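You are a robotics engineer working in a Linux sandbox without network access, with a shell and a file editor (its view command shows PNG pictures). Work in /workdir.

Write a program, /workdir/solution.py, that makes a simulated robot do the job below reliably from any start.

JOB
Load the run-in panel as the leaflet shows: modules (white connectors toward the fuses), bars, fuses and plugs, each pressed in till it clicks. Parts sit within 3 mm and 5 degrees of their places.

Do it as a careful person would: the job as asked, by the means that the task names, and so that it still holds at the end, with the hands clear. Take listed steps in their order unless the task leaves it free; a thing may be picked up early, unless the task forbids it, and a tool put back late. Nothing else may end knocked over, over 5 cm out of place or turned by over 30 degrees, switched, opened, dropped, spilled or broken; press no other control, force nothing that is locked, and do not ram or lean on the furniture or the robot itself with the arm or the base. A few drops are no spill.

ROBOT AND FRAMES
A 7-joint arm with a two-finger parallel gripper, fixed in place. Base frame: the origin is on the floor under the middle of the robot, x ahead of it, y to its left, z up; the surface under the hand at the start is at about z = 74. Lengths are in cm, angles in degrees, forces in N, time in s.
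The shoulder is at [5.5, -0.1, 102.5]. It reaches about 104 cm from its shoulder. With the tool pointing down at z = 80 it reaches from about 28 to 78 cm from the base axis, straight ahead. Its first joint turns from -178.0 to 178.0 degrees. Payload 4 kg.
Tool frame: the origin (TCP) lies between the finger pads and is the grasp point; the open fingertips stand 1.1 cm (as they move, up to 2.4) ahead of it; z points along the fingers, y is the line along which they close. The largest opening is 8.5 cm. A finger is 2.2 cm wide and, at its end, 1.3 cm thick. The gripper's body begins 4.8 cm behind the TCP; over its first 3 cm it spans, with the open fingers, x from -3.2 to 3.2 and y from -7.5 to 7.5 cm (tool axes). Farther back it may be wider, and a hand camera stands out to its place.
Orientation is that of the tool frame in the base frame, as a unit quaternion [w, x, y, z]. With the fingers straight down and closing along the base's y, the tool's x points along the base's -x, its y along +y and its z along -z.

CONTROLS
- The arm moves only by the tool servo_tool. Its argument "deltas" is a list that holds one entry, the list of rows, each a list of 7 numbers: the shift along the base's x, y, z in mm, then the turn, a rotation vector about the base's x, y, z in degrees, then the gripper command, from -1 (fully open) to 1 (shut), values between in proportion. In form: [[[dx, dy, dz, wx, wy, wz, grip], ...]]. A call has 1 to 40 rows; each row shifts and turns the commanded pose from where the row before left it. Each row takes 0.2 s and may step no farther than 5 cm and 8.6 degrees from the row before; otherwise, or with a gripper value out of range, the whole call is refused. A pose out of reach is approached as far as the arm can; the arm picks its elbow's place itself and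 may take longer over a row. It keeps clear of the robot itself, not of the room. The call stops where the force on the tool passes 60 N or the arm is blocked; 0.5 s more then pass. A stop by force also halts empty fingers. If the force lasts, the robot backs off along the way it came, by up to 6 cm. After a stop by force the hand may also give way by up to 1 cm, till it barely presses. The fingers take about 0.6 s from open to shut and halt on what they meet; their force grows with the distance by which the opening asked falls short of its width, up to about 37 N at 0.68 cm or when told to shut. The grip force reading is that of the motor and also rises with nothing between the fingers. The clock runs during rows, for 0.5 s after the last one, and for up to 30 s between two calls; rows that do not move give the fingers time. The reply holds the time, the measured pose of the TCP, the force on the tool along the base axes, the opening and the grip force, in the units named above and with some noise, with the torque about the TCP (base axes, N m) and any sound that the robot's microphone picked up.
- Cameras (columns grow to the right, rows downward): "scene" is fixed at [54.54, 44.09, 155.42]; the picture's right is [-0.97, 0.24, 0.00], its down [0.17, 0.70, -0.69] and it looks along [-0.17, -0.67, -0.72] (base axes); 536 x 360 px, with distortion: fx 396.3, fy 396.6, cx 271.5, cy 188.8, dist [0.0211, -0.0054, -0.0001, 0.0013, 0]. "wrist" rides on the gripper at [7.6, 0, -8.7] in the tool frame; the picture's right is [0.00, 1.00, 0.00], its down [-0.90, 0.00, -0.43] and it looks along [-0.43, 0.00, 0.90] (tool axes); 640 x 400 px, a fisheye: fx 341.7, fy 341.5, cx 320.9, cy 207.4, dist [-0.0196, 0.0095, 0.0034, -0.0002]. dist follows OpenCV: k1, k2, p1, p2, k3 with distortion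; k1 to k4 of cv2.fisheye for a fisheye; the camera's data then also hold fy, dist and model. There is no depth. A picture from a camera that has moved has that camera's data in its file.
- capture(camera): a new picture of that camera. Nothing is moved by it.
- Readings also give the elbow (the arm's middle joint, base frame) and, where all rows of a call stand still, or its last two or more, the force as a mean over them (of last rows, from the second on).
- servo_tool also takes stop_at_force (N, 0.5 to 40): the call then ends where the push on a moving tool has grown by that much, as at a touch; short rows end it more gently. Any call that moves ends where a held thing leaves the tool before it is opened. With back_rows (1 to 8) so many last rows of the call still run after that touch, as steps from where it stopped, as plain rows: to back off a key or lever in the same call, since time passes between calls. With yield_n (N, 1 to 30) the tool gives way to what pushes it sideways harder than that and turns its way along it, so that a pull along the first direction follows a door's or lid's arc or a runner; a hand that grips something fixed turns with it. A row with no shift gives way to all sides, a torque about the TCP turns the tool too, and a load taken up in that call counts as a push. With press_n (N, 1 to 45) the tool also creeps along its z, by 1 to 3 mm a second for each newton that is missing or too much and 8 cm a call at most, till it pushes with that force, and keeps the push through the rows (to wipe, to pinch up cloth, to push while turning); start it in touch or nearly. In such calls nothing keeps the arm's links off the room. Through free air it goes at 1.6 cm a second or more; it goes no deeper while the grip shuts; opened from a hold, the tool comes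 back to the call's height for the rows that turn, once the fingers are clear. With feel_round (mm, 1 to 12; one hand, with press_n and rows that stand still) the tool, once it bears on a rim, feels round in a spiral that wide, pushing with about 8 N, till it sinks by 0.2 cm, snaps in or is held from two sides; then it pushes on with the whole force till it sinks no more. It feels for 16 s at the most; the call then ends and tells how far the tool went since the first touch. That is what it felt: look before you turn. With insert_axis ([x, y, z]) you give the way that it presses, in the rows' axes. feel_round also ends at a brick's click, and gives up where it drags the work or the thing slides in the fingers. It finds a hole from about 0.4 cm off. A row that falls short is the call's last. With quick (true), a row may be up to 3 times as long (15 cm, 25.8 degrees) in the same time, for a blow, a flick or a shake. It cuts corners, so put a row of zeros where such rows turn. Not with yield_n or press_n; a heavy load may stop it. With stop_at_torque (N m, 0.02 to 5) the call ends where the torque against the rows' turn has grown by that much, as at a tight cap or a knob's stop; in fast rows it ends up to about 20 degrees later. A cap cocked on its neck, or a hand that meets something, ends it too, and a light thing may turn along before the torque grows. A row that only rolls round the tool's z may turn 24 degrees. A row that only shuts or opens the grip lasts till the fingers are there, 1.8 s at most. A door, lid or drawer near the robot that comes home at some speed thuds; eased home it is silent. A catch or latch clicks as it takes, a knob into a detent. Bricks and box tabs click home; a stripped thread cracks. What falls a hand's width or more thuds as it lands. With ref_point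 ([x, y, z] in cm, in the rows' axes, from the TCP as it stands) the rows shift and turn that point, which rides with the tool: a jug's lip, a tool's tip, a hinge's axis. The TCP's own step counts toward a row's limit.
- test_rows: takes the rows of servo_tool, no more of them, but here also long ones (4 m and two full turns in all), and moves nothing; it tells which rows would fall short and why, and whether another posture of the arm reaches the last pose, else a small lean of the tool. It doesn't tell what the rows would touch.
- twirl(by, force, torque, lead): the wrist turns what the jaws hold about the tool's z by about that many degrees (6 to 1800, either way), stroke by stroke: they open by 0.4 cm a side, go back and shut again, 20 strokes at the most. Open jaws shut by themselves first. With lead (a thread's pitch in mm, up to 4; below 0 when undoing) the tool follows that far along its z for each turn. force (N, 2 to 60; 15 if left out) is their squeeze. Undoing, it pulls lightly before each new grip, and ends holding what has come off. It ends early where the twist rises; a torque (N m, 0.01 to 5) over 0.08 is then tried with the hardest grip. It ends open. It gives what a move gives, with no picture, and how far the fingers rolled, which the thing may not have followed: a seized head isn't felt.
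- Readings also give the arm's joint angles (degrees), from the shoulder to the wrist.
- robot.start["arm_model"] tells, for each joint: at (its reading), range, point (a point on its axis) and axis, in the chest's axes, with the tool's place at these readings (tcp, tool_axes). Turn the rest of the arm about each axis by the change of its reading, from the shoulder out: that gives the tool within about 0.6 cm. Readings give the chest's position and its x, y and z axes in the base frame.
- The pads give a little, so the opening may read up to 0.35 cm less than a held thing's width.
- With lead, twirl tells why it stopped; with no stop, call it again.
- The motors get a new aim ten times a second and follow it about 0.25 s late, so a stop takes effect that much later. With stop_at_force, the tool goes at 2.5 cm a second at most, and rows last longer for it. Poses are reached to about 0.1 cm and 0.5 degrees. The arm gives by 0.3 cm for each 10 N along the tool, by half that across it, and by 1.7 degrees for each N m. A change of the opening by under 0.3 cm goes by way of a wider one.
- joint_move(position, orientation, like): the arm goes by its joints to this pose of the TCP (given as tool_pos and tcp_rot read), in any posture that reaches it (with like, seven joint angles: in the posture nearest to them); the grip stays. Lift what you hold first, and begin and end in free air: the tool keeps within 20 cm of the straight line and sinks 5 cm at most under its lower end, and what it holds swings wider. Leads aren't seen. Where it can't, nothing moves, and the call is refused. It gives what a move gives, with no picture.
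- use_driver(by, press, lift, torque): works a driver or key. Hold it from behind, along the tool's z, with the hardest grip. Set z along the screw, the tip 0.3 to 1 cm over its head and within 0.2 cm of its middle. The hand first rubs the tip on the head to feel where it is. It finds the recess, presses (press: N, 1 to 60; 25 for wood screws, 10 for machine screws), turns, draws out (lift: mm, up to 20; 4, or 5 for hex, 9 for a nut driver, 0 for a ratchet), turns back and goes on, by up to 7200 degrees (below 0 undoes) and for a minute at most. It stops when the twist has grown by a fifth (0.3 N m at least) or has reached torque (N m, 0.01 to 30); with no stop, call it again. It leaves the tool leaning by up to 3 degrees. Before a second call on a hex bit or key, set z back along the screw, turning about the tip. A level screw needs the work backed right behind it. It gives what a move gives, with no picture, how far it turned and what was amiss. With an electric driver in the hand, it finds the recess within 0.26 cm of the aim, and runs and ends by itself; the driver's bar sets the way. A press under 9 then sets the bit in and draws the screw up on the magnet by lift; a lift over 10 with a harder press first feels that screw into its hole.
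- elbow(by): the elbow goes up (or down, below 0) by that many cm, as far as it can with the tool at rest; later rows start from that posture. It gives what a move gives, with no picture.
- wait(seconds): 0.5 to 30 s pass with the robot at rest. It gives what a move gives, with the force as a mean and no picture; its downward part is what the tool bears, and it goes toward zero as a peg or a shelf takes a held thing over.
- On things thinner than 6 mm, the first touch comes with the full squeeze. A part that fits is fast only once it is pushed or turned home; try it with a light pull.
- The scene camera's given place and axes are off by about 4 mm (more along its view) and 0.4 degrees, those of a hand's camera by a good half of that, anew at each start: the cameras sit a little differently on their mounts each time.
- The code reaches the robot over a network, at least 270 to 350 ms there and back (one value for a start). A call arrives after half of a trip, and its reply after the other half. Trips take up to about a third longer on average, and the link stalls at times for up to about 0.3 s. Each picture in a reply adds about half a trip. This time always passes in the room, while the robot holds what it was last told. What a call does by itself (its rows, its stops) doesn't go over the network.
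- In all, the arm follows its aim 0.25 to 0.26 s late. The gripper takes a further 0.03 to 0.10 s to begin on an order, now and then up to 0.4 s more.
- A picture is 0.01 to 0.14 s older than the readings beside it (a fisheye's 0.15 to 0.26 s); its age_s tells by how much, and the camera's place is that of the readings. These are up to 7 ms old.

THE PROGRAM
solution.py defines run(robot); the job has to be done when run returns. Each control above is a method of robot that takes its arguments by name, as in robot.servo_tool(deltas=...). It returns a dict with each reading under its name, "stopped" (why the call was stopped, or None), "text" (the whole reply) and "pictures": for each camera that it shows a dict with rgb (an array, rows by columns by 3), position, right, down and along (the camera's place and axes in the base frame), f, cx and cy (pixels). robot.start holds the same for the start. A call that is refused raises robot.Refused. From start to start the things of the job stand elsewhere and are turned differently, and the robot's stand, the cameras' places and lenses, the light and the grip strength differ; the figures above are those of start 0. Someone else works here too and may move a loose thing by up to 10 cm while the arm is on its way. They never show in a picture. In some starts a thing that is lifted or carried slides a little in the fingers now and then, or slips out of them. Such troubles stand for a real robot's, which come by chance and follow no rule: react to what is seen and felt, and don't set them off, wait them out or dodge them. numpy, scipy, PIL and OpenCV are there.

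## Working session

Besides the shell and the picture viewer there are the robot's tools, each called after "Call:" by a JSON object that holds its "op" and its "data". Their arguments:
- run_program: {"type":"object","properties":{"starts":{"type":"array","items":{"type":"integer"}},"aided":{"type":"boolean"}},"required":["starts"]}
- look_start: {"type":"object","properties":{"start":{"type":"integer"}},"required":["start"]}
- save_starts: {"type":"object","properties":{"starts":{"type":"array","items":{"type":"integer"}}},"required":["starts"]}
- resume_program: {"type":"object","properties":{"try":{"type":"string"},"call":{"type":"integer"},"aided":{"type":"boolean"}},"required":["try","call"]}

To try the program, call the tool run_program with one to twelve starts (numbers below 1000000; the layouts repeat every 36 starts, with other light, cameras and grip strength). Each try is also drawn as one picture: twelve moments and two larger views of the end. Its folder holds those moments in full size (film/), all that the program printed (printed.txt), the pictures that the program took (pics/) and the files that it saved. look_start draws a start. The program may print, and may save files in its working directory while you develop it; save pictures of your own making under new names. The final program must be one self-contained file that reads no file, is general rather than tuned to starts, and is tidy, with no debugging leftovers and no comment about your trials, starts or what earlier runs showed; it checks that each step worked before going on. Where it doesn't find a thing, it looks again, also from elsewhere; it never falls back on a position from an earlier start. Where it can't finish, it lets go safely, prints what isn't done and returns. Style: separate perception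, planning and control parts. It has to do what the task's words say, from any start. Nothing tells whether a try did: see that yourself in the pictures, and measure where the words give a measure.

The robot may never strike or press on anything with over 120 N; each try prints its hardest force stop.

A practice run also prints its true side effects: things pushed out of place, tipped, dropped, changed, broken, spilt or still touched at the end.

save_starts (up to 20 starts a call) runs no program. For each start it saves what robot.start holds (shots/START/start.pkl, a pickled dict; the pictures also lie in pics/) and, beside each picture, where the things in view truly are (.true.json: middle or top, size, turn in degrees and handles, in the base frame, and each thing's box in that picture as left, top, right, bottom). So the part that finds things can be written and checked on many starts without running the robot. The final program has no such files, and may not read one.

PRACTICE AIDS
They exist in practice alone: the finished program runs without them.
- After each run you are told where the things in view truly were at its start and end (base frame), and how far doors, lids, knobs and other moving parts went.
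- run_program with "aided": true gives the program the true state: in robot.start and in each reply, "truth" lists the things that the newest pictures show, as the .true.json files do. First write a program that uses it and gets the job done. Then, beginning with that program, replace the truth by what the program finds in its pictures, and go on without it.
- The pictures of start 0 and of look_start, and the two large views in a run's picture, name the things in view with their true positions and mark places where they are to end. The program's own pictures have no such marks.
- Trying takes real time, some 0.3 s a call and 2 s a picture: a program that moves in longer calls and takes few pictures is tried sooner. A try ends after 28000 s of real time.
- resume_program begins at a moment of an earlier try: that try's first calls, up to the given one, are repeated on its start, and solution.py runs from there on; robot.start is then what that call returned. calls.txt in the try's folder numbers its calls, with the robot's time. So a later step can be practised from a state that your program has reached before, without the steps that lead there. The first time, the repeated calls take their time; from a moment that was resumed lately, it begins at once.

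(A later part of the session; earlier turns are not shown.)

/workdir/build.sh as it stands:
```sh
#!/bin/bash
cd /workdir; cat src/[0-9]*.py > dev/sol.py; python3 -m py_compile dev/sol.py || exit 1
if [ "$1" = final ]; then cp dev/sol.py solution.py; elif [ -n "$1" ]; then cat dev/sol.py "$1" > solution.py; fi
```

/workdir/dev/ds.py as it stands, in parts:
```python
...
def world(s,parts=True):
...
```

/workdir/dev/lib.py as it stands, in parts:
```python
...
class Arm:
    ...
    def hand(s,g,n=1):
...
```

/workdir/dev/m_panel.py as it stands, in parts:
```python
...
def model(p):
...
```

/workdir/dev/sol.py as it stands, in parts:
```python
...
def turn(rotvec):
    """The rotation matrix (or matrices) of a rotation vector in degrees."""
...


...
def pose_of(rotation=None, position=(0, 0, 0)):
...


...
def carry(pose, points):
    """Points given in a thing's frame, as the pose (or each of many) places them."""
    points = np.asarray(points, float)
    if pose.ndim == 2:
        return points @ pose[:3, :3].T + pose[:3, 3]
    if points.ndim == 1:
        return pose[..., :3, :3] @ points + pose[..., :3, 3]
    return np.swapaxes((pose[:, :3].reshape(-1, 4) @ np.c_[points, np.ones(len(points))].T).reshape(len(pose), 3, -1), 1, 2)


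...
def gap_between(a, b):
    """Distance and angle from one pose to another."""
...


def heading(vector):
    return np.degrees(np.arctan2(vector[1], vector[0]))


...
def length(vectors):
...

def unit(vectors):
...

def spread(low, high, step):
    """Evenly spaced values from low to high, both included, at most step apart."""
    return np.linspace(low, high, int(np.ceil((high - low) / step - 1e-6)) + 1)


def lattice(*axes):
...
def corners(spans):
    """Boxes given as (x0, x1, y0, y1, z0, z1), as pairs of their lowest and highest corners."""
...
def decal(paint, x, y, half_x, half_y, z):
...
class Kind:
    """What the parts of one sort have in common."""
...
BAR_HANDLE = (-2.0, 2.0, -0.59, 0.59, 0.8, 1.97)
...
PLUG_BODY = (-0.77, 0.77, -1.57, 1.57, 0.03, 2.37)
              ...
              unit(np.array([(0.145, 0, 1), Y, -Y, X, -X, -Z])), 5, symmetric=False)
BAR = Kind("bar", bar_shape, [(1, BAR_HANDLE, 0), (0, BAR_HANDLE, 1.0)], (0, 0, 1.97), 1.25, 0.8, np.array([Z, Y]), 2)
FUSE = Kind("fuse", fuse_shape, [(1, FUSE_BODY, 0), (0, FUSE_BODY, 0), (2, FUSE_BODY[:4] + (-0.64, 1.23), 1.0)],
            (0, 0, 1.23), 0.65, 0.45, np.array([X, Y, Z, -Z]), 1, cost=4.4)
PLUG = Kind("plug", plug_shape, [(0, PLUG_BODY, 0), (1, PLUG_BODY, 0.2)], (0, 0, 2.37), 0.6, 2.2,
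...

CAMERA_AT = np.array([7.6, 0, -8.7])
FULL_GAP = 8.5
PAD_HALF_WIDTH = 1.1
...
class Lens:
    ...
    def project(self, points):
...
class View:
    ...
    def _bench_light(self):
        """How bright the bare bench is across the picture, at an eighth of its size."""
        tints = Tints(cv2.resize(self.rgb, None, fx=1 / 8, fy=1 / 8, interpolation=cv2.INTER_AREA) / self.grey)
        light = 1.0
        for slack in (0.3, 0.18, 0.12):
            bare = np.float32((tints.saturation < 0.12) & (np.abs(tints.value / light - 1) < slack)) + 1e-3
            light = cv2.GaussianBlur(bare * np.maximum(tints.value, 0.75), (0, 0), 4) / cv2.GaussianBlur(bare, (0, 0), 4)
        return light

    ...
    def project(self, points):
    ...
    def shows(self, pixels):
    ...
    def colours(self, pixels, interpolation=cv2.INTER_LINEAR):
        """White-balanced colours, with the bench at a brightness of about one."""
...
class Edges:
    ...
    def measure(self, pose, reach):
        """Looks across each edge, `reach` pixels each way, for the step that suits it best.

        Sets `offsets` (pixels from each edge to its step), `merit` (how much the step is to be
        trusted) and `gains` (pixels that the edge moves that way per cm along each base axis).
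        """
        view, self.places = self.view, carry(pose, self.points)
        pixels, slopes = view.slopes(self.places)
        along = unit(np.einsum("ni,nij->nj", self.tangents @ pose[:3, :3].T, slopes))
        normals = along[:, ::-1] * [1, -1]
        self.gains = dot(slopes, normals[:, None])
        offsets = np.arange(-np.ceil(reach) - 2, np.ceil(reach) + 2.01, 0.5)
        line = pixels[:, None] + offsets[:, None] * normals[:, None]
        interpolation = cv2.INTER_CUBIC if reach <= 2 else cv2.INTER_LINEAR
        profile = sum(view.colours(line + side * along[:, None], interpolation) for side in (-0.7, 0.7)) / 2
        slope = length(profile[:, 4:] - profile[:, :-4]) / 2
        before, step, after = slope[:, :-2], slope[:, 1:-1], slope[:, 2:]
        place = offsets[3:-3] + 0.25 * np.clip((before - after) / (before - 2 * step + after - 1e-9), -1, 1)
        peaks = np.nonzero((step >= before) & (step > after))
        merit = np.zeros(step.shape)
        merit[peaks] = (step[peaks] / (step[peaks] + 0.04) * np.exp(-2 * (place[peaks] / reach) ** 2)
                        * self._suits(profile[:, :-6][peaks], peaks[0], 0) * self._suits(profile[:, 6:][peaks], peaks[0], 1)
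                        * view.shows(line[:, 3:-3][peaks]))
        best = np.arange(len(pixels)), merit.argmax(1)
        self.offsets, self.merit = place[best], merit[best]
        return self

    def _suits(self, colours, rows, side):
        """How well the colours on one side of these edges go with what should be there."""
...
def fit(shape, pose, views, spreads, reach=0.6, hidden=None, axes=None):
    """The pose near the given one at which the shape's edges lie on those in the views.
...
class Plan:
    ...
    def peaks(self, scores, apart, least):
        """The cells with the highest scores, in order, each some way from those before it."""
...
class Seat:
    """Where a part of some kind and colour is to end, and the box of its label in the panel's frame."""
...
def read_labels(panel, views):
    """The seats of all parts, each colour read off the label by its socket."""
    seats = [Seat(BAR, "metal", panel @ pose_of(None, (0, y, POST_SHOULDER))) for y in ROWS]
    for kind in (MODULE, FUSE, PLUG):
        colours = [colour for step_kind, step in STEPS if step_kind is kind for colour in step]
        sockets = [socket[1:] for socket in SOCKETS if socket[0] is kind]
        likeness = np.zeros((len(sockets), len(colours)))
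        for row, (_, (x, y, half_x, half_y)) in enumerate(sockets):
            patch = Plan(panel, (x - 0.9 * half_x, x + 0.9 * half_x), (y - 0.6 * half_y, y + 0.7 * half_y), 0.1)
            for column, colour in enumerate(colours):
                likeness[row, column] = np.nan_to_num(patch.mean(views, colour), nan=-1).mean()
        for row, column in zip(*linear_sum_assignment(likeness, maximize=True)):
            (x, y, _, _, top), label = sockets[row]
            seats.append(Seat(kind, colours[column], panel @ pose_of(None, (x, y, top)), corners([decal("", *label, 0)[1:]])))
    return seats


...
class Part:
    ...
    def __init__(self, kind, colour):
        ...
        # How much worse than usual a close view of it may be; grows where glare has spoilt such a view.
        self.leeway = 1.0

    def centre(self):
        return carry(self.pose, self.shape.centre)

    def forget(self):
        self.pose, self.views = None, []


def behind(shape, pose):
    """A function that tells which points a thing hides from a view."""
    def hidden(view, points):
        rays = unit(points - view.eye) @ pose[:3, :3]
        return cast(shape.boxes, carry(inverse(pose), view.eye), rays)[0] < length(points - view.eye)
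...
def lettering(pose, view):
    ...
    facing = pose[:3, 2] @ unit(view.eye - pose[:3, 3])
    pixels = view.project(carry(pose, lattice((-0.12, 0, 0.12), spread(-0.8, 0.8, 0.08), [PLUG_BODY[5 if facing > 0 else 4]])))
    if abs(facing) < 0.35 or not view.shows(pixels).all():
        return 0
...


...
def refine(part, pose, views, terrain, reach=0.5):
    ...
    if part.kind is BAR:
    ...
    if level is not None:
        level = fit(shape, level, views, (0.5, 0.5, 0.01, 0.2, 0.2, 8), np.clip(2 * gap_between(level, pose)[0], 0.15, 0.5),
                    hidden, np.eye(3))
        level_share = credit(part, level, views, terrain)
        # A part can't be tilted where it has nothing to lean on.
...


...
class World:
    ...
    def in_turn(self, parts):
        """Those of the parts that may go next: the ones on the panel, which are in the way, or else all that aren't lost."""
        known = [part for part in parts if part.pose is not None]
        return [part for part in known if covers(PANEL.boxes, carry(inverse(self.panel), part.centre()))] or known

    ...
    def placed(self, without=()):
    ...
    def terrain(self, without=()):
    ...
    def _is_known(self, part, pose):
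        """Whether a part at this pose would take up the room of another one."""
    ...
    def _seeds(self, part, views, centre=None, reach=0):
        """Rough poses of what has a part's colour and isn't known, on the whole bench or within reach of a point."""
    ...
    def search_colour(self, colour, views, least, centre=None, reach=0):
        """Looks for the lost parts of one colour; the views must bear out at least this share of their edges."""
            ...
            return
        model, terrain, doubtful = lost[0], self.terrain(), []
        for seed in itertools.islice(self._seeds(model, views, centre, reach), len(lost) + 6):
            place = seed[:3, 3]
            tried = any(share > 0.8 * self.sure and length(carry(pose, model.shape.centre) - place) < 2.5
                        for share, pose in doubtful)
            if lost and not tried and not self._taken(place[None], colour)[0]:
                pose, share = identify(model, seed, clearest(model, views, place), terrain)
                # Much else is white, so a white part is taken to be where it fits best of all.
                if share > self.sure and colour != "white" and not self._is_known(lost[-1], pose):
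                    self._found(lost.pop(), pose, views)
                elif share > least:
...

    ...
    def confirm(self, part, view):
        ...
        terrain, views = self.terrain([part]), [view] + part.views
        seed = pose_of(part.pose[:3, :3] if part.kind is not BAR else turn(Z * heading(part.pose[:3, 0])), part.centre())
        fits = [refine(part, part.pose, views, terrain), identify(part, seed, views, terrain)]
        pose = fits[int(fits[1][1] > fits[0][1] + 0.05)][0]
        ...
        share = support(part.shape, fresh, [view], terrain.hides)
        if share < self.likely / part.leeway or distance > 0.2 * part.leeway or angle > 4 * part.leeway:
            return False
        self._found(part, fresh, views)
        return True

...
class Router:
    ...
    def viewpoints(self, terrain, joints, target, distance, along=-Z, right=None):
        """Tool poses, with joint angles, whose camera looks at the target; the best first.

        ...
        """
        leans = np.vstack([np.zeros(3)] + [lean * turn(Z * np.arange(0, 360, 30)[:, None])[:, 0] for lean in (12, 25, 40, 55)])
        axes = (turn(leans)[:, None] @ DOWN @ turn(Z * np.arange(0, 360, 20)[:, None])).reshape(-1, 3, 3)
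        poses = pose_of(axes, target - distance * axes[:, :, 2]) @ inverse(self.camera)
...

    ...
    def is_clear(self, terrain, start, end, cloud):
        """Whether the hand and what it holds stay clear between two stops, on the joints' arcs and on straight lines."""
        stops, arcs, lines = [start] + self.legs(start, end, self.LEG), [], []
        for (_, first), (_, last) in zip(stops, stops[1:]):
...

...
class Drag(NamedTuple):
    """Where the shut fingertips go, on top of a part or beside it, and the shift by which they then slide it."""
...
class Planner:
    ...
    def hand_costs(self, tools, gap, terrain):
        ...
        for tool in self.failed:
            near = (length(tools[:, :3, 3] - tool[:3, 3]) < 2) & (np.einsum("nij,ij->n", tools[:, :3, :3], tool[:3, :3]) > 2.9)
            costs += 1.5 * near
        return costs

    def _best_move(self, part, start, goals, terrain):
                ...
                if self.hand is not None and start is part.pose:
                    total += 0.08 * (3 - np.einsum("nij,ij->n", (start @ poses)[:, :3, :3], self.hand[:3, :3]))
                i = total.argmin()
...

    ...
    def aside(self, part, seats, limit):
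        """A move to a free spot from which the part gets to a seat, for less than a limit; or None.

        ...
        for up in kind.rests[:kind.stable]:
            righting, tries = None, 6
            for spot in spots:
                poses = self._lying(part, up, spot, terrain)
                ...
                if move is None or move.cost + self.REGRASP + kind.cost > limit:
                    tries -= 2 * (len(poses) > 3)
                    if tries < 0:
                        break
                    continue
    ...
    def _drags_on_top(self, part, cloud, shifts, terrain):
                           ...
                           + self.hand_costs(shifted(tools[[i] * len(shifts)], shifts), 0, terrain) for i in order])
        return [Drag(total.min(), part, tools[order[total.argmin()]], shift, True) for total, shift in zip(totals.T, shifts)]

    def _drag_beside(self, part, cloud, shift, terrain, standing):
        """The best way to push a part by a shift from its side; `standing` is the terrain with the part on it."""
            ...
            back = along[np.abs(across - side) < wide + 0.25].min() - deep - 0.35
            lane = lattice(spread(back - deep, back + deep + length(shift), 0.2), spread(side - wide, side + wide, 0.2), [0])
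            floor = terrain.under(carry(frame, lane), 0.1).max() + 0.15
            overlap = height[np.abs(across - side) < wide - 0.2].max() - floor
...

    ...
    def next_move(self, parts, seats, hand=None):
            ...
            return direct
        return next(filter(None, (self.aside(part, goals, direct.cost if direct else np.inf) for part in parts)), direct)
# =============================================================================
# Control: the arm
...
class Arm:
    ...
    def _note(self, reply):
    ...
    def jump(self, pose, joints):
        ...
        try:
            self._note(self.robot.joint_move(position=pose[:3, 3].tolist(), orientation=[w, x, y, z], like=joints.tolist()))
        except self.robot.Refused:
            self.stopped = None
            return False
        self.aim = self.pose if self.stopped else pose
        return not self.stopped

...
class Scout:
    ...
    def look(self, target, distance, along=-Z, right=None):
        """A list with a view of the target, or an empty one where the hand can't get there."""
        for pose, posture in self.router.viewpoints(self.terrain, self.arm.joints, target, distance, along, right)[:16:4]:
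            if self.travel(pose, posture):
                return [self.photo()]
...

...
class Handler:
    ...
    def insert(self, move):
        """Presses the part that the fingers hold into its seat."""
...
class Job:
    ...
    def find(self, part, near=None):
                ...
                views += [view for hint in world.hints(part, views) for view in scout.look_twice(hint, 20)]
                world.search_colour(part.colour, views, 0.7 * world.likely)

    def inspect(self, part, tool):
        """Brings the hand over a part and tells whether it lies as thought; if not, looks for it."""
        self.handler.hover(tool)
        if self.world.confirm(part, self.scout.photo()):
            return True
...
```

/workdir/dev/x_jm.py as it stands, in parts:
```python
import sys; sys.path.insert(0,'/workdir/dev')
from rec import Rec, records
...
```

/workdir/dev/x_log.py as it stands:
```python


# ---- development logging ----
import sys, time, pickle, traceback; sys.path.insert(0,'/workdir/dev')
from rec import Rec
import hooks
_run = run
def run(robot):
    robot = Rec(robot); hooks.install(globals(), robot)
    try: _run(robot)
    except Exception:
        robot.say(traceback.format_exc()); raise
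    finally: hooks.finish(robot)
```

```bash
cd /workdir && cat > dev/p7.py <<'E'
import re
def sub(f,a,b):
    p=f'/workdir/src/{f}'; s=open(p).read(); assert s.count(a)==1,(f,a,s.count(a)); open(p,'w').write(s.replace(a,b))
E
cat > /tmp/e.py <<'E'
import sys; sys.path.insert(0,'/workdir/dev')
from p7 import sub
sub('10_geometry.py','''    return np.swapaxes((pose[:, :3].reshape(-1, 4) @ np.c_[points, np.ones(len(points))].T).reshape(len(pose), 3, -1), 1, 2)
''','''    placed = pose[:, :3].reshape(-1, 4) @ np.c_[points, np.ones(len(points))].T
    return np.swapaxes(placed.reshape(len(pose), 3, -1), 1, 2)
''')
sub('20_models.py','CAMERA_AT = np.array([7.6, 0, -8.7])\n','')
sub('20_models.py','''BAR = Kind("bar", bar_shape, [(1, BAR_HANDLE, 0), (0, BAR_HANDLE, 1.0)], (0, 0, 1.97), 1.25, 0.8, np.array([Z, Y]), 2)
''','''BAR = Kind("bar", bar_shape, [(1, BAR_HANDLE, 0), (0, BAR_HANDLE, 1.0)], (0, 0, 1.97), 1.25, 0.8,
           unit(np.array([Z, Y, Y - 0.8 * Z, -Z])), 2)
''')
sub('30_view.py','''            light = cv2.GaussianBlur(bare * np.maximum(tints.value, 0.75), (0, 0), 4) / cv2.GaussianBlur(bare, (0, 0), 4)
''','''            weighted = bare * np.maximum(tints.value, 0.75)
            light = cv2.GaussianBlur(weighted, (0, 0), 4) / cv2.GaussianBlur(bare, (0, 0), 4)
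''')
sub('40_fit.py','''        peaks = np.nonzero((step >= before) & (step > after))
        merit = np.zeros(step.shape)
        merit[peaks] = (step[peaks] / (step[peaks] + 0.04) * np.exp(-2 * (place[peaks] / reach) ** 2)
                        * self._suits(profile[:, :-6][peaks], peaks[0], 0) * self._suits(profile[:, 6:][peaks], peaks[0], 1)
                        * view.shows(line[:, 3:-3][peaks]))
''','''        peaks = np.nonzero((step >= before) & (step > after))
        suits = self._suits(profile[:, :-6][peaks], peaks[0], 0) * self._suits(profile[:, 6:][peaks], peaks[0], 1)
        merit = np.zeros(step.shape)
        merit[peaks] = (step[peaks] / (step[peaks] + 0.04) * np.exp(-2 * (place[peaks] / reach) ** 2)
                        * suits * view.shows(line[:, 3:-3][peaks]))
''')
sub('50_fixtures.py','''            seats.append(Seat(kind, colours[column], panel @ pose_of(None, (x, y, top)), corners([decal("", *label, 0)[1:]])))
''','''            pose = panel @ pose_of(None, (x, y, top))
            seats.append(Seat(kind, colours[column], pose, corners([decal("", *label, 0)[1:]])))
''')
sub('60_parts.py','''    pixels = view.project(carry(pose, lattice((-0.12, 0, 0.12), spread(-0.8, 0.8, 0.08), [PLUG_BODY[5 if facing > 0 else 4]])))
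''','''    end = lattice((-0.12, 0, 0.12), spread(-0.8, 0.8, 0.08), [PLUG_BODY[5 if facing > 0 else 4]])
    pixels = view.project(carry(pose, end))
''')
sub('60_parts.py','''        level = fit(shape, level, views, (0.5, 0.5, 0.01, 0.2, 0.2, 8), np.clip(2 * gap_between(level, pose)[0], 0.15, 0.5),
                    hidden, np.eye(3))
''','''        reach = np.clip(2 * gap_between(level, pose)[0], 0.15, 0.5)
        level = fit(shape, level, views, (0.5, 0.5, 0.01, 0.2, 0.2, 8), reach, hidden, np.eye(3))
''')
sub('60_parts.py','''            return ((along > 2.3) & (along < 11.7)) * (1.0 * (across < 0.6) - 1.0 * ((across > 0.85) & (across < 1.45)))\\
                - 1.5 * ((along < 1.9) & (across < 0.5))
''','''            stripe = 1.0 * (across < 0.6) - 1.0 * ((across > 0.85) & (across < 1.45))
            return stripe * ((along > 2.3) & (along < 11.7)) - 1.5 * ((along < 1.9) & (across < 0.5))
''')
sub('60_parts.py','''        self.leeway = 1.0

''','''        self.leeway = 1.0
        # The places where it was thought to be, but a close view didn't bear that out.
        self.doubts = []

''')
sub('60_parts.py','''        self.pose, self.views = None, []

''','''        self.pose, self.views = None, []

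    def doubt(self, pose):
        """How much less well a pose counts as borne out, for the close views that have found nothing there."""
        return 0.07 * min(3, sum(length(place - carry(pose, self.shape.centre)) < 4 for place in self.doubts))

''')
sub('65_world.py','''        """Those of the parts that may go next: the ones on the panel, which are in the way, or else all that aren't lost."""
''','''        """The parts that may go next: those on the panel, which are in the way, or else all that aren't lost."""
''')
sub('65_world.py','''        model, terrain, doubtful = lost[0], self.terrain(), []
        for seed in itertools.islice(self._seeds(model, views, centre, reach), len(lost) + 6):
''','''        model, terrain, doubtful = lost[0], self.terrain(), []
        # Much else is white, so a white part has to fit well, and best of many places.
        sure, least, extra = (np.inf, 1.3 * least, 16) if colour == "white" else (self.sure, least, 6)
        for seed in itertools.islice(self._seeds(model, views, centre, reach), len(lost) + extra):
''')
sub('65_world.py','''                # Much else is white, so a white part is taken to be where it fits best of all.
                if share > self.sure and colour != "white" and not self._is_known(lost[-1], pose):
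''','''                share -= model.doubt(pose) if pose is not None else 0
                if share > sure and not self._is_known(lost[-1], pose):
''')
sub('65_world.py','''        seed = pose_of(part.pose[:3, :3] if part.kind is not BAR else turn(Z * heading(part.pose[:3, 0])), part.centre())
''','''        seed = pose_of(turn(Z * heading(part.pose[:3, 0])) if part.kind is BAR else part.pose[:3, :3], part.centre())
'''.replace('''        seed = pose_of(turn(Z * heading(part.pose[:3, 0])) if part.kind is BAR else part.pose[:3, :3], part.centre())
''','''        rotation = turn(Z * heading(part.pose[:3, 0])) if part.kind is BAR else part.pose[:3, :3]
        seed = pose_of(rotation, part.centre())
'''))
sub('65_world.py','''or angle > 4 * part.leeway:
            return False
''','''or angle > 4 * part.leeway:
            part.doubts.append(part.centre())
            return False
''')
sub('70_reach.py','''        leans = np.vstack([np.zeros(3)] + [lean * turn(Z * np.arange(0, 360, 30)[:, None])[:, 0] for lean in (12, 25, 40, 55)])
''','''        leans = np.vstack([np.zeros(3)] + [lean * compass(30) for lean in (12, 25, 40, 55)])
''')
sub('70_reach.py','''        """Whether the hand and what it holds stay clear between two stops, on the joints' arcs and on straight lines."""
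''','''        """Whether the hand and what it holds stay clear between two stops, on the joints' arcs and straight lines."""
''')
sub('10_geometry.py','''def spread(low''','''def yawing(step):
    """Turns about the vertical all the way round, so many degrees apart."""
    return turn(Z * np.arange(0, 360, step)[:, None])


def compass(step):
    """Level directions all the way round, so many degrees apart."""
    return yawing(step) @ X


def spread(low''')
sub('75_grasps.py','''            near = (length(tools[:, :3, 3] - tool[:3, 3]) < 2) & (np.einsum("nij,ij->n", tools[:, :3, :3], tool[:3, :3]) > 2.9)
            costs += 1.5 * near
''','''            costs += 1.5 * ((length(tools[:, :3, 3] - tool[:3, 3]) < 2) & (misalignment(tools, tool) < 0.1))
''')
sub('75_grasps.py','''0.08 * (3 - np.einsum("nij,ij->n", (start @ poses)[:, :3, :3], self.hand[:3, :3]))''','''0.08 * misalignment(start @ poses, self.hand)''')
sub('10_geometry.py','''def heading(''','''def misalignment(poses, other):
    """From 0 to 4, how differently each of the poses is turned than another one."""
    return 3 - np.einsum("nij,ij->n", poses[:, :3, :3], other[:3, :3])


def heading(''')
sub('75_grasps.py','''        return [Drag(total.min(), part, tools[order[total.argmin()]], shift, True) for total, shift in zip(totals.T, shifts)]
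''','''        return [Drag(total.min(), part, tools[order[total.argmin()]], shift, True)
                for total, shift in zip(totals.T, shifts)]
''')
sub('75_grasps.py','''            lane = lattice(spread(back - deep, back + deep + length(shift), 0.2), spread(side - wide, side + wide, 0.2), [0])
''','''            lane = lattice(back + spread(-deep, deep + length(shift), 0.2), side + spread(-wide, wide, 0.2), [0])
''')
sub('75_grasps.py','''        return next(filter(None, (self.aside(part, goals, direct.cost if direct else np.inf) for part in parts)), direct)
''','''        limit = direct.cost if direct else np.inf
        return next(filter(None, (self.aside(part, goals, limit) for part in parts)), direct)
''')
sub('75_grasps.py','''            righting, tries = None, 6
''','''            righting, fruitless = None, 0
''')
sub('75_grasps.py','''                    tries -= 2 * (len(poses) > 3)
                    if tries < 0:
''','''                    fruitless += len(poses) > 3
                    if fruitless > 3:
''')
sub('80_arm.py','''            self._note(self.robot.joint_move(position=pose[:3, 3].tolist(), orientation=[w, x, y, z], like=joints.tolist()))
        except self.robot.Refused:
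            self.stopped = None
            return False
''','''            reply = self.robot.joint_move(position=pose[:3, 3].tolist(), orientation=[w, x, y, z], like=joints.tolist())
        except self.robot.Refused:
            self.stopped = None
            return False
        self._note(reply)
''')
sub('85_scout.py','''        for pose, posture in self.router.viewpoints(self.terrain, self.arm.joints, target, distance, along, right)[:16:4]:
''','''        viewpoints = self.router.viewpoints(self.terrain, self.arm.joints, target, distance, along, right)
        for pose, posture in viewpoints[:16:4]:
''')
sub('90_job.py','''                world.search_colour(part.colour, views, 0.7 * world.likely)

''','''                world.search_colour(part.colour, views, 0.7 * world.likely)
        if part.pose is None:
            part.doubts.clear()
            world.search_colour(part.colour, views, 0.6 * world.likely)

''')
E
python3 /tmp/e.py && sed -i -E 's/turn\(Z \* np\.arange\(0, 360, ([0-9]+)\)\[:, None\]\)\[:, 0\]/compass(\1)/; s/turn\(Z \* np\.arange\(0, 360, ([0-9]+)\)\[:, None\]\) @ X/compass(\1)/; s/turn\(Z \* np\.arange\(0, 360, ([0-9]+)\)\[:, None\]\)/yawing(\1)/' src/[2-9]*.py && grep -n "compass\|yawing" src/*.py | cut -c1-150; ./build.sh; awk 'length>120{print FILENAME":"FNR": "length}' src/*.py; python3 -m pyflakes dev/sol.py 2>&1 | head
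```

```text
src/10_geometry.py:100:def yawing(step):
src/10_geometry.py:105:def compass(step):
src/10_geometry.py:107:    return yawing(step) @ X
src/50_fixtures.py:52:    ring = point + 1.5 * compass(60)
src/60_parts.py:121:    around = carry(pose, shape.centre) + (shape.radius + 0.5) * compass(30)
src/70_reach.py:189:        leans = np.vstack([np.zeros(3)] + [lean * compass(30) for lean in (12, 25, 40, 55)])
src/70_reach.py:190:        axes = (turn(leans)[:, None] @ DOWN @ yawing(20)).reshape(-1, 3, 3)
src/75_grasps.py:167:        rotations = yawing(30) @ upended(up)
src/75_grasps.py:228:        axes = part.pose[:3, :3] @ upended(part.pose[2, :3]).T @ yawing(30) @ DOWN
src/75_grasps.py:265:        shifts = np.vstack([compass(15) * far for far in (2.5, 4.5)])
python3.13: No module named pyflakes
```

```bash
cd /workdir && cat > /tmp/e.py <<'E'
import sys; sys.path.insert(0,'/workdir/dev')
from p7 import sub
sub('90_job.py','''                world.search_colour(part.colour, views, 0.7 * world.likely)
        if part.pose is None:
            part.doubts.clear()
            world.search_colour(part.colour, views, 0.6 * world.likely)
''','''                world.search_colour(part.colour, views, world.likely)
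        # At last a poor fit will do, and then even one at a place that is in doubt.
        for part.doubts in (part.doubts, []):
            if part.pose is None:
                world.search_colour(part.colour, views, 0.65 * world.likely)
''')
sub('90_job.py','''        # At last a poor fit will do, and then even one at a place that is in doubt.
        for part.doubts in (part.doubts, []):
            if part.pose is None:
                world.search_colour(part.colour, views, 0.65 * world.likely)
''','''        # At last a poor fit will do, and then even one at a place that is in doubt.
        if part.pose is None:
            world.search_colour(part.colour, views, 0.7 * world.likely)
        if part.pose is None:
            part.doubts.clear()
            world.search_colour(part.colour, views, 0.6 * world.likely)
''')
E
python3 /tmp/e.py; ./build.sh; R=$(ls runs | grep -E '^01[45]' | sed 's/_start/_/'); (OMP_NUM_THREADS=1 python3 dev/t43.py $(echo $R | cut -d' ' -f1-9) > v/o1.txt 2>&1 &  OMP_NUM_THREADS=1 python3 dev/t43.py $(echo $R | cut -d' ' -f10-) > v/o2.txt 2>&1; wait); cat v/o1.txt v/o2.txt | cut -c1-250; OMP_NUM_THREADS=1 python3 dev/t42.py 015_46:304,463
```

```text
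014_1 34s racks 3
014_11 46s racks 3
014_27 35s racks 3 | LOST green module | LOST bar
014_28 44s racks 3
014_29 52s racks 3 | orange fuse [-0.5  0.7 -0. ] y0 t-0
014_30 33s racks 3
014_35 29s racks 3 | white [ 35.  -13.9   0.1] was [ 35.  -14.2  -0.3]
014_53 30s racks 3
014_7 42s racks 3 | green module [-0.5 -0.2  0.3] y1 t3
015_11 44s racks 3
015_27 37s racks 3 | LOST green module | LOST bar | yellow plug [0.4 0.1 0.1] y-28 t118
015_36 43s racks 3 | white [22.7 10.4  0.1] was [-40.8 -19.    0.1]
015_38 45s racks 3 | yellow plug [1.7 1.  0.9] y2 t5
015_39 46s racks 3
015_41 42s racks 3 | white [40.3 29.5  0.1] was [-53.1 -19.2   0.1]
015_44 37s racks 3 | yellow plug [-0.1 -0.   0.7] y2 t177
015_45 34s racks 3 | LOST green module | LOST blue module
015_46 30s racks 3
015_46 304 prior True up [0.07 0.   1.  ] room [-0.] share [np.float64(0.17), np.float64(0.52), np.float64(0.36)]
015_46 304 old True up [0.07 0.99 0.08] room [-0.] share [np.float64(0.5), np.float64(0.5), np.float64(0.37)]
015_46 304 new True up [ 0.07  0.79 -0.61] room [-0.] share [np.float64(0.66), np.float64(0.6), np.float64(0.66)]
015_46 463 prior True up [-0.07  0.    1.  ] room [0.02] share [np.float64(0.15), np.float64(0.19), np.float64(0.34)]
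015_46 463 old True up [-0.09  0.    1.  ] room [-0.02] share [np.float64(0.5), np.float64(0.25), np.float64(0.23)]
015_46 463 new True up [-0.06  0.88 -0.47] room [-0.19] share [np.float64(0.44), np.float64(0.38), np.float64(0.27)]
```

```bash
cd /workdir && cp -r src snap/src_07 && ./build.sh dev/x_log.py
```

```text
(no output)
```

Call:
{"op": "run_program", "data": {"starts": [48,49,50,51,52,54,55,56,57], "aided": true}}

```text
start 48: the program ran to its end; ended at 1348 s after 579 calls; force stops 0; side effects: none; picture: runs/016_start48/film.png
truly, at the start (base frame, cm): plug-in module middle [62.8, 5.4, 74.8], turned 75.0 degrees; plug-in module middle [63.2, -25.5, 74.8], turned 72.0 degrees; plug-in module middle [74.4, -28.1, 74.8], turned 71.0 degrees; plug-in module middle [51.1, -3.0, 74.8], turned 74.0 degrees; plug-in module middle [56.6, 1.5, 74.8], turned 111.0 degrees; plug-in module middle [35.1, -19.4, 74.8], turned 115.0 degrees; plug-in module middle [78.8, 1.7, 74.8], turned -12.0 degrees; plug-in module middle [67.4, -35.1, 74.8], turned 109.0 degrees; plug-in module middle [43.1, -12.3, 74.8], turned 151.0 degrees; hold-down bar middle [25.2, -73.8, 75.0], turned 42.0 degrees; hold-down bar middle [11.7, -47.7, 75.0], turned 37.0 degrees; hold-down bar middle [20.7, -59.6, 76.2], turned -135.0 degrees; fuse middle [11.4, -41.3, 74.3], turned -24.0 degrees; fuse middle [44.3, -53.4, 74.3], turned -41.0 degrees; fuse middle [42.1, -56.6, 74.3], turned -75.0 degrees; supply link middle [7.2, -63.6, 75.5], turned -1.0 degrees
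truly, at the end (base frame, cm): plug-in module middle [54.9, -30.8, 76.5], turned -135.0 degrees; plug-in module middle [45.8, -30.6, 76.5], turned -135.0 degrees; plug-in module middle [41.4, -34.9, 76.5], turned -135.0 degrees; plug-in module middle [50.5, -35.2, 76.5], turned -135.0 degrees; plug-in module middle [45.5, -21.5, 76.5], turned -135.0 degrees; plug-in module middle [36.8, -30.3, 76.5], turned -135.0 degrees; plug-in module middle [50.2, -26.2, 76.5], turned -135.0 degrees; plug-in module middle [41.1, -25.9, 76.5], turned -135.0 degrees; plug-in module middle [46.1, -39.6, 76.5], turned -135.0 degrees; hold-down bar middle [41.1, -25.9, 78.4], turned 45.0 degrees; hold-down bar middle [45.8, -30.6, 78.4], turned -135.0 degrees; hold-down bar middle [50.5, -35.2, 78.4], turned 45.0 degrees; fuse middle [40.5, -45.2, 76.5], turned 45.0 degrees; fuse middle [35.8, -40.5, 76.5], turned 45.0 degrees; fuse middle [31.2, -35.9, 76.5], turned 45.0 degrees; supply link middle [35.5, -45.9, 77.1], turned -135.0 degrees
bar: it slipped out of the fingers; trying again
bar: it slipped out of the fingers; trying again
The panel is loaded.

start 49: the program ran to its end; ended at 1160 s after 514 calls; force stops 0; side effects: none; picture: runs/016_start49/film.png
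truly, at the start (base frame, cm): plug-in module middle [65.2, -24.9, 74.8], turned -43.0 degrees; plug-in module middle [59.9, -6.9, 75.7], turned -40.0 degrees; plug-in module middle [38.8, -0.2, 74.8], turned 71.0 degrees; plug-in module middle [60.0, 12.7, 74.8], turned 30.0 degrees; plug-in module middle [50.4, -30.5, 75.1], turned 165.0 degrees; plug-in module middle [73.6, -14.1, 74.8], turned 169.0 degrees; plug-in module middle [47.7, 6.3, 74.8], turned -113.0 degrees; plug-in module middle [34.8, -5.9, 74.8], turned -52.0 degrees; plug-in module middle [25.1, -17.3, 74.8], turned 3.0 degrees; hold-down bar middle [1.3, -41.3, 75.2], turned -101.0 degrees; hold-down bar middle [1.7, -54.3, 76.2], turned -137.0 degrees; hold-down bar middle [5.0, -57.8, 76.2], turned -137.0 degrees; fuse middle [15.2, -44.1, 74.3], turned -58.0 degrees; fuse middle [9.6, -76.1, 74.3], turned -24.0 degrees; fuse middle [11.1, -59.9, 74.3], turned 64.0 degrees; supply link middle [29.7, -54.0, 75.5], turned 62.0 degrees
truly, at the end (base frame, cm): plug-in module middle [44.3, -27.3, 76.5], turned -135.0 degrees; plug-in module middle [35.2, -27.0, 76.5], turned -135.0 degrees; plug-in module middle [30.8, -31.4, 76.5], turned -135.0 degrees; plug-in module middle [39.9, -31.7, 76.5], turned -135.0 degrees; plug-in module middle [34.9, -18.0, 76.5], turned -135.0 degrees; plug-in module middle [26.2, -26.7, 76.5], turned -135.0 degrees; plug-in module middle [35.5, -36.1, 76.5], turned -135.0 degrees; plug-in module middle [39.6, -22.6, 76.5], turned -135.0 degrees; plug-in module middle [30.5, -22.4, 76.5], turned -135.0 degrees; hold-down bar middle [30.5, -22.4, 78.4], turned -135.0 degrees; hold-down bar middle [35.2, -27.0, 78.4], turned 45.0 degrees; hold-down bar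 middle [39.9, -31.7, 78.4], turned 45.0 degrees; fuse middle [29.9, -41.6, 76.5], turned 45.0 degrees; fuse middle [25.2, -37.0, 76.5], turned 45.0 degrees; fuse middle [20.6, -32.4, 76.5], turned 45.0 degrees; supply link middle [24.9, -42.3, 77.0], turned 45.0 degrees
green module: it slipped out of the fingers; trying again
purple fuse: it slipped out of the fingers; trying again
The panel is loaded.

start 50: the program ran to its end; ended at 1345 s after 556 calls; force stops 0; side effects: none; picture: runs/016_start50/film.png
truly, at the start (base frame, cm): plug-in module middle [58.5, -36.2, 74.8], turned -121.0 degrees; plug-in module middle [78.3, 5.2, 74.8], turned -141.0 degrees; plug-in module middle [82.3, -22.1, 74.8], turned -82.0 degrees; plug-in module middle [72.0, -21.6, 74.8], turned -5.0 degrees; plug-in module middle [73.2, 11.1, 74.8], turned 83.0 degrees; plug-in module middle [53.6, 2.2, 74.8], turned -74.0 degrees; plug-in module middle [57.1, 8.4, 74.8], turned -174.0 degrees; plug-in module middle [47.8, -5.1, 75.3], turned 116.0 degrees; plug-in module middle [61.2, -16.7, 75.2], turned 20.0 degrees; hold-down bar middle [44.8, -46.5, 75.0], turned -135.0 degrees; hold-down bar middle [12.3, -50.5, 76.2], turned -132.0 degrees; hold-down bar middle [15.0, -57.1, 75.9], turned 35.0 degrees; fuse middle [25.8, -39.9, 74.3], turned 91.0 degrees; fuse middle [28.4, -65.8, 74.3], turned 70.0 degrees; supply link middle [34.7, -45.6, 74.8], turned 73.0 degrees; loopback plug middle [29.4, -40.7, 75.2], turned 18.0 degrees
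truly, at the end (base frame, cm): plug-in module middle [54.9, -23.8, 76.5], turned -135.0 degrees; plug-in module middle [41.4, -27.9, 76.5], turned -135.0 degrees; plug-in module middle [45.8, -23.5, 76.5], turned -135.0 degrees; plug-in module middle [45.5, -14.4, 76.5], turned -135.0 degrees; plug-in module middle [50.5, -28.1, 76.5], turned -135.0 degrees; plug-in module middle [36.8, -23.2, 76.5], turned -135.0 degrees; plug-in module middle [46.1, -32.5, 76.5], turned -135.0 degrees; plug-in module middle [41.2, -18.8, 76.5], turned -135.0 degrees; plug-in module middle [50.2, -19.1, 76.5], turned -135.0 degrees; hold-down bar middle [50.5, -28.1, 78.4], turned -135.0 degrees; hold-down bar middle [45.8, -23.5, 78.4], turned -135.0 degrees; hold-down bar middle [41.2, -18.8, 78.4], turned 45.0 degrees; fuse middle [40.5, -38.1, 76.5], turned 45.0 degrees; fuse middle [35.9, -33.5, 76.5], turned 45.0 degrees; fuse middle [31.2, -28.8, 76.5], turned 45.0 degrees; supply link middle [35.6, -38.9, 77.0], turned 47.0 degrees
white plug: it has slid too far in the fingers; trying again
The panel is loaded.

start 51: the program ran to its end; ended at 1187 s after 515 calls; force stops 0; side effects: none; picture: runs/016_start51/film.png
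truly, at the start (base frame, cm): plug-in module middle [39.7, -2.4, 74.8], turned -8.0 degrees; plug-in module middle [63.7, -23.0, 74.8], turned -96.0 degrees; plug-in module middle [80.3, -4.5, 74.8], turned -59.0 degrees; plug-in module middle [61.9, 17.5, 74.8], turned -35.0 degrees; plug-in module middle [48.1, -6.2, 75.5], turned 84.0 degrees; plug-in module middle [64.6, -3.1, 75.7], turned -19.0 degrees; plug-in module middle [49.9, 9.1, 74.8], turned 42.0 degrees; plug-in module middle [72.2, -26.9, 74.8], turned -175.0 degrees; plug-in module middle [52.9, -37.2, 74.8], turned -130.0 degrees; hold-down bar middle [6.5, -48.5, 76.2], turned -138.0 degrees; hold-down bar middle [21.9, -42.9, 76.2], turned 136.0 degrees; hold-down bar middle [7.8, -35.4, 75.0], turned -136.0 degrees; fuse middle [20.4, -51.7, 74.3], turned 142.0 degrees; fuse middle [25.2, -66.6, 74.3], turned -140.0 degrees; fuse middle [35.1, -45.2, 74.3], turned 135.0 degrees; supply link middle [43.6, -45.5, 75.5], turned 103.0 degrees
truly, at the end (base frame, cm): plug-in module middle [42.3, -19.9, 76.5], turned -135.0 degrees; plug-in module middle [51.3, -20.2, 76.5], turned -135.0 degrees; plug-in module middle [37.9, -24.3, 76.5], turned -135.0 degrees; plug-in module middle [42.0, -10.9, 76.5], turned -135.0 degrees; plug-in module middle [33.2, -19.7, 76.5], turned -135.0 degrees; plug-in module middle [46.9, -24.6, 76.5], turned -135.0 degrees; plug-in module middle [42.6, -29.0, 76.5], turned -135.0 degrees; plug-in module middle [37.6, -15.3, 76.5], turned -135.0 degrees; plug-in module middle [46.7, -15.6, 76.5], turned -135.0 degrees; hold-down bar middle [46.9, -24.6, 78.4], turned 45.0 degrees; hold-down bar middle [37.6, -15.3, 78.4], turned -135.0 degrees; hold-down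 bar middle [42.3, -19.9, 78.4], turned -135.0 degrees; fuse middle [37.0, -34.6, 76.5], turned 45.0 degrees; fuse middle [32.3, -29.9, 76.5], turned 45.0 degrees; fuse middle [27.7, -25.3, 76.5], turned 45.0 degrees; supply link middle [32.0, -35.3, 77.0], turned -135.0 degrees
red module: the fingers met something on their way down; trying again
The panel is loaded.

start 52: the program ran to its end; ended at 1255 s after 543 calls; force stops 0; side effects: none; picture: runs/016_start52/film.png
truly, at the start (base frame, cm): plug-in module middle [25.0, 29.3, 74.8], turned -43.0 degrees; plug-in module middle [50.0, 33.3, 75.6], turned 73.0 degrees; plug-in module middle [43.0, 54.4, 74.8], turned -160.0 degrees; plug-in module middle [26.0, 41.0, 74.8], turned 44.0 degrees; plug-in module middle [25.6, 21.7, 75.2], turned 124.0 degrees; plug-in module middle [56.9, 9.6, 74.8], turned -92.0 degrees; plug-in module middle [57.1, 27.7, 74.8], turned 165.0 degrees; plug-in module middle [60.0, 42.1, 74.8], turned 33.0 degrees; plug-in module middle [60.2, 17.5, 74.8], turned -33.0 degrees; hold-down bar middle [32.4, -25.4, 76.2], turned -91.0 degrees; hold-down bar middle [37.2, -25.5, 76.2], turned -91.0 degrees; hold-down bar middle [41.5, -20.6, 76.0], turned 87.0 degrees; fuse middle [62.0, -39.2, 74.3], turned -1.0 degrees; fuse middle [27.7, -13.3, 74.3], turned -178.0 degrees; fuse middle [23.6, -1.6, 74.3], turned -179.0 degrees; supply link middle [26.7, -19.6, 75.5], turned -41.0 degrees
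truly, at the end (base frame, cm): plug-in module middle [45.6, 17.0, 76.5], turned -90.0 degrees; plug-in module middle [39.0, 10.8, 76.5], turned -91.0 degrees; plug-in module middle [39.0, 4.6, 76.5], turned -90.0 degrees; plug-in module middle [32.4, 17.0, 76.5], turned -90.0 degrees; plug-in module middle [32.4, 4.6, 76.5], turned -90.0 degrees; plug-in module middle [45.6, 10.8, 76.5], turned -90.0 degrees; plug-in module middle [32.4, 10.8, 76.5], turned -90.0 degrees; plug-in module middle [39.0, 17.0, 76.5], turned -90.0 degrees; plug-in module middle [45.6, 4.6, 76.5], turned -90.0 degrees; hold-down bar middle [32.4, 10.8, 78.4], turned 90.0 degrees; hold-down bar middle [45.6, 10.8, 78.4], turned 90.0 degrees; hold-down bar middle [39.0, 10.8, 78.4], turned -90.0 degrees; fuse middle [45.6, -3.3, 76.5], turned 90.0 degrees; fuse middle [39.0, -3.3, 76.5], turned 90.0 degrees; fuse middle [32.4, -3.3, 76.5], turned 90.0 degrees; supply link middle [42.6, -7.3, 77.0], turned -90.0 degrees
The panel is loaded.

start 54: the program ran to its end; ended at 1208 s after 551 calls; force stops 0; side effects: none; picture: runs/016_start54/film.png
truly, at the start (base frame, cm): plug-in module middle [59.6, -32.7, 74.8], turned -117.0 degrees; plug-in module middle [69.6, -21.8, 74.8], turned -39.0 degrees; plug-in module middle [51.4, -11.6, 75.2], turned -82.0 degrees; plug-in module middle [56.9, -20.0, 74.8], turned 127.0 degrees; plug-in module middle [49.0, 2.8, 74.8], turned -135.0 degrees; plug-in module middle [39.8, -10.1, 74.8], turned -83.0 degrees; plug-in module middle [63.6, -28.3, 74.8], turned -48.0 degrees; plug-in module middle [55.1, 6.1, 74.8], turned 10.0 degrees; plug-in module middle [29.7, -20.9, 74.8], turned 64.0 degrees; hold-down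 bar middle [13.8, -38.8, 75.0], turned 53.0 degrees; hold-down bar middle [18.4, -51.0, 76.2], turned 46.0 degrees; hold-down bar middle [18.3, -55.1, 76.2], turned -135.0 degrees; fuse middle [30.9, -73.1, 74.3], turned -177.0 degrees; fuse middle [22.4, -58.0, 74.6], turned -51.0 degrees; supply link middle [42.4, -56.9, 75.5], turned 13.0 degrees; loopback plug middle [45.7, -65.9, 75.5], turned 51.0 degrees
truly, at the end (base frame, cm): plug-in module middle [42.3, -27.0, 76.5], turned -135.0 degrees; plug-in module middle [51.3, -27.3, 76.5], turned -135.0 degrees; plug-in module middle [37.9, -31.4, 76.5], turned -135.0 degrees; plug-in module middle [33.2, -26.7, 76.5], turned -135.0 degrees; plug-in module middle [42.0, -18.0, 76.5], turned -135.0 degrees; plug-in module middle [46.9, -31.7, 76.5], turned -135.0 degrees; plug-in module middle [46.7, -22.6, 76.5], turned -135.0 degrees; plug-in module middle [42.6, -36.1, 76.5], turned -135.0 degrees; plug-in module middle [37.6, -22.4, 76.5], turned -135.0 degrees; hold-down bar middle [37.6, -22.4, 78.4], turned -135.0 degrees; hold-down bar middle [46.9, -31.7, 78.4], turned 45.0 degrees; hold-down bar middle [42.3, -27.0, 78.4], turned -135.0 degrees; fuse middle [37.0, -41.7, 76.5], turned 45.0 degrees; fuse middle [32.3, -37.0, 76.5], turned 45.0 degrees; fuse middle [27.6, -32.3, 76.5], turned 45.0 degrees; supply link middle [32.0, -42.3, 77.0], turned -135.0 degrees
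red module: it slipped out of the fingers; trying again
The panel is loaded.

start 55: the program ran to its end; ended at 1141 s after 499 calls; force stops 0; side effects: none; picture: runs/016_start55/film.png
truly, at the start (base frame, cm): plug-in module middle [51.6, -1.0, 74.8], turned 145.0 degrees; plug-in module middle [37.6, -11.1, 74.8], turned -125.0 degrees; plug-in module middle [65.7, -22.0, 75.2], turned 43.0 degrees; plug-in module middle [81.6, -16.7, 74.8], turned 153.0 degrees; plug-in module middle [53.6, -41.1, 74.8], turned -50.0 degrees; plug-in module middle [61.8, -35.5, 74.8], turned 130.0 degrees; plug-in module middle [55.2, -18.7, 75.2], turned -82.0 degrees; plug-in module middle [45.0, -8.5, 75.2], turned 124.0 degrees; plug-in module middle [28.6, -19.4, 74.8], turned -84.0 degrees; hold-down bar middle [14.4, -38.7, 75.8], turned -162.0 degrees; hold-down bar middle [13.8, -52.7, 76.2], turned -135.0 degrees; hold-down bar middle [17.2, -56.1, 76.2], turned -135.0 degrees; fuse middle [42.9, -47.4, 74.3], turned -148.0 degrees; fuse middle [-1.1, -45.8, 74.3], turned 162.0 degrees; fuse middle [42.8, -56.8, 74.3], turned -103.0 degrees; supply link middle [4.6, -67.2, 75.5], turned 128.0 degrees
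truly, at the end (base frame, cm): plug-in module middle [51.3, -27.3, 76.5], turned -135.0 degrees; plug-in module middle [42.3, -27.0, 76.5], turned -135.0 degrees; plug-in module middle [37.9, -31.4, 76.5], turned -135.0 degrees; plug-in module middle [33.2, -26.7, 76.5], turned -135.0 degrees; plug-in module middle [46.9, -31.7, 76.5], turned -135.0 degrees; plug-in module middle [42.0, -18.0, 76.5], turned -135.0 degrees; plug-in module middle [46.7, -22.6, 76.5], turned -135.0 degrees; plug-in module middle [37.6, -22.4, 76.5], turned -135.0 degrees; plug-in module middle [42.6, -36.1, 76.5], turned -135.0 degrees; hold-down bar middle [37.6, -22.4, 78.4], turned -135.0 degrees; hold-down bar middle [42.3, -27.0, 78.4], turned 45.0 degrees; hold-down bar middle [46.9, -31.7, 78.4], turned 45.0 degrees; fuse middle [37.0, -41.7, 76.5], turned 45.0 degrees; fuse middle [32.3, -37.0, 76.5], turned 45.0 degrees; fuse middle [27.7, -32.3, 76.5], turned 45.0 degrees; supply link middle [32.1, -42.4, 77.0], turned 45.0 degrees
The panel is loaded.

start 56: the program ran to its end; ended at 1566 s after 694 calls; force stops 0; side effects: none; picture: runs/016_start56/film.png
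truly, at the start (base frame, cm): plug-in module middle [65.9, -25.2, 74.8], turned -170.0 degrees; plug-in module middle [85.5, -3.0, 74.8], turned -39.0 degrees; plug-in module middle [54.5, 0.1, 74.8], turned -43.0 degrees; plug-in module middle [76.1, 7.2, 74.8], turned 121.0 degrees; plug-in module middle [66.4, 16.5, 74.8], turned 172.0 degrees; plug-in module middle [82.1, -26.7, 74.8], turned 137.0 degrees; plug-in module middle [47.6, -5.4, 75.4], turned 98.0 degrees; plug-in module middle [52.8, -11.3, 75.6], turned 65.0 degrees; plug-in module middle [29.0, -19.9, 74.8], turned 171.0 degrees; hold-down bar middle [18.1, -31.9, 75.9], turned 22.0 degrees; hold-down bar middle [17.8, -46.9, 76.2], turned -130.0 degrees; hold-down bar middle [11.8, -65.1, 75.0], turned 136.0 degrees; fuse middle [15.2, -62.1, 74.3], turned -92.0 degrees; fuse middle [56.3, -40.6, 74.3], turned -161.0 degrees; fuse middle [37.2, -56.1, 74.3], turned 156.0 degrees; supply link middle [42.0, -47.1, 75.5], turned -10.0 degrees
truly, at the end (base frame, cm): plug-in module middle [45.8, -23.5, 76.5], turned -135.0 degrees; plug-in module middle [41.4, -27.9, 76.5], turned -135.0 degrees; plug-in module middle [54.9, -23.8, 76.5], turned -135.0 degrees; plug-in module middle [45.5, -14.4, 76.5], turned -135.0 degrees; plug-in module middle [50.5, -28.2, 76.5], turned -135.0 degrees; plug-in module middle [36.8, -23.2, 76.5], turned -135.0 degrees; plug-in module middle [50.2, -19.1, 76.5], turned -135.0 degrees; plug-in module middle [41.1, -18.8, 76.5], turned -135.0 degrees; plug-in module middle [46.1, -32.5, 76.5], turned -135.0 degrees; hold-down bar middle [41.1, -18.8, 78.4], turned 45.0 degrees; hold-down bar middle [50.5, -28.2, 78.4], turned -135.0 degrees; hold-down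 bar middle [45.8, -23.5, 78.4], turned 45.0 degrees; fuse middle [40.5, -38.2, 76.5], turned 45.0 degrees; fuse middle [35.9, -33.5, 76.5], turned 45.0 degrees; fuse middle [31.2, -28.8, 76.5], turned -135.0 degrees; supply link middle [35.6, -38.9, 77.0], turned 45.0 degrees
green module: it slipped out of the fingers; trying again
bar: it slipped out of the fingers; trying again
bar: the fingers met something on their way down; trying again
bar: the fingers met something on their way down; trying again
bar: the fingers met something on their way down; trying again
bar: the fingers met something on their way down; trying again
bar: the fingers met something on their way down; trying again
pink fuse: the fingers didn't close on it as they should; trying again
pink fuse: it slipped out of the fingers; trying again
The panel is loaded.

start 57: the program ran to its end; ended at 1448 s after 626 calls; force stops 0; side effects: none; picture: runs/016_start57/film.png
truly, at the start (base frame, cm): plug-in module middle [63.7, -10.4, 75.7], turned -26.0 degrees; plug-in module middle [42.8, -12.6, 75.1], turned -94.0 degrees; plug-in module middle [39.7, -52.3, 74.8], turned -29.0 degrees; plug-in module middle [74.0, -25.1, 74.8], turned -21.0 degrees; plug-in module middle [65.6, -27.2, 74.8], turned -91.0 degrees; plug-in module middle [61.5, -32.3, 74.8], turned -33.0 degrees; plug-in module middle [66.6, 10.4, 74.8], turned -147.0 degrees; plug-in module middle [54.3, -34.4, 74.8], turned 3.0 degrees; plug-in module middle [29.7, -17.3, 74.8], turned 105.0 degrees; hold-down bar middle [14.5, -71.6, 76.4], turned 68.0 degrees; hold-down bar middle [11.3, -55.9, 76.2], turned 40.0 degrees; hold-down bar middle [13.3, -36.2, 75.0], turned 38.0 degrees; fuse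 middle [25.8, -60.7, 74.9], turned 130.0 degrees; fuse middle [23.8, -51.4, 74.3], turned 96.0 degrees; fuse middle [15.7, -74.4, 74.3], turned -172.0 degrees; supply link middle [9.5, -63.5, 75.5], turned -137.0 degrees
truly, at the end (base frame, cm): plug-in module middle [38.7, -30.5, 76.5], turned -135.0 degrees; plug-in module middle [34.4, -34.9, 76.5], turned -135.0 degrees; plug-in module middle [47.8, -30.8, 76.5], turned -135.0 degrees; plug-in module middle [38.5, -21.5, 76.5], turned -135.0 degrees; plug-in module middle [43.4, -35.2, 76.5], turned -135.0 degrees; plug-in module middle [29.7, -30.3, 76.5], turned -135.0 degrees; plug-in module middle [34.1, -25.9, 76.5], turned -135.0 degrees; plug-in module middle [43.1, -26.2, 76.5], turned -135.0 degrees; plug-in module middle [39.0, -39.6, 76.5], turned -135.0 degrees; hold-down bar middle [34.1, -25.9, 78.4], turned 45.0 degrees; hold-down bar middle [43.4, -35.2, 78.4], turned 45.0 degrees; hold-down bar middle [38.7, -30.5, 78.4], turned -135.0 degrees; fuse middle [33.5, -45.2, 76.5], turned 45.0 degrees; fuse middle [28.8, -40.6, 76.5], turned 45.0 degrees; fuse middle [24.1, -35.8, 76.5], turned 45.0 degrees; supply link middle [28.5, -45.9, 77.0], turned -135.0 degrees
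red module: it slipped out of the fingers; trying again
red module: it slipped out of the fingers; trying again
bar: the fingers didn't close on it as they should; trying again
pink fuse: there is no way to take it; trying again
The panel is loaded.
```

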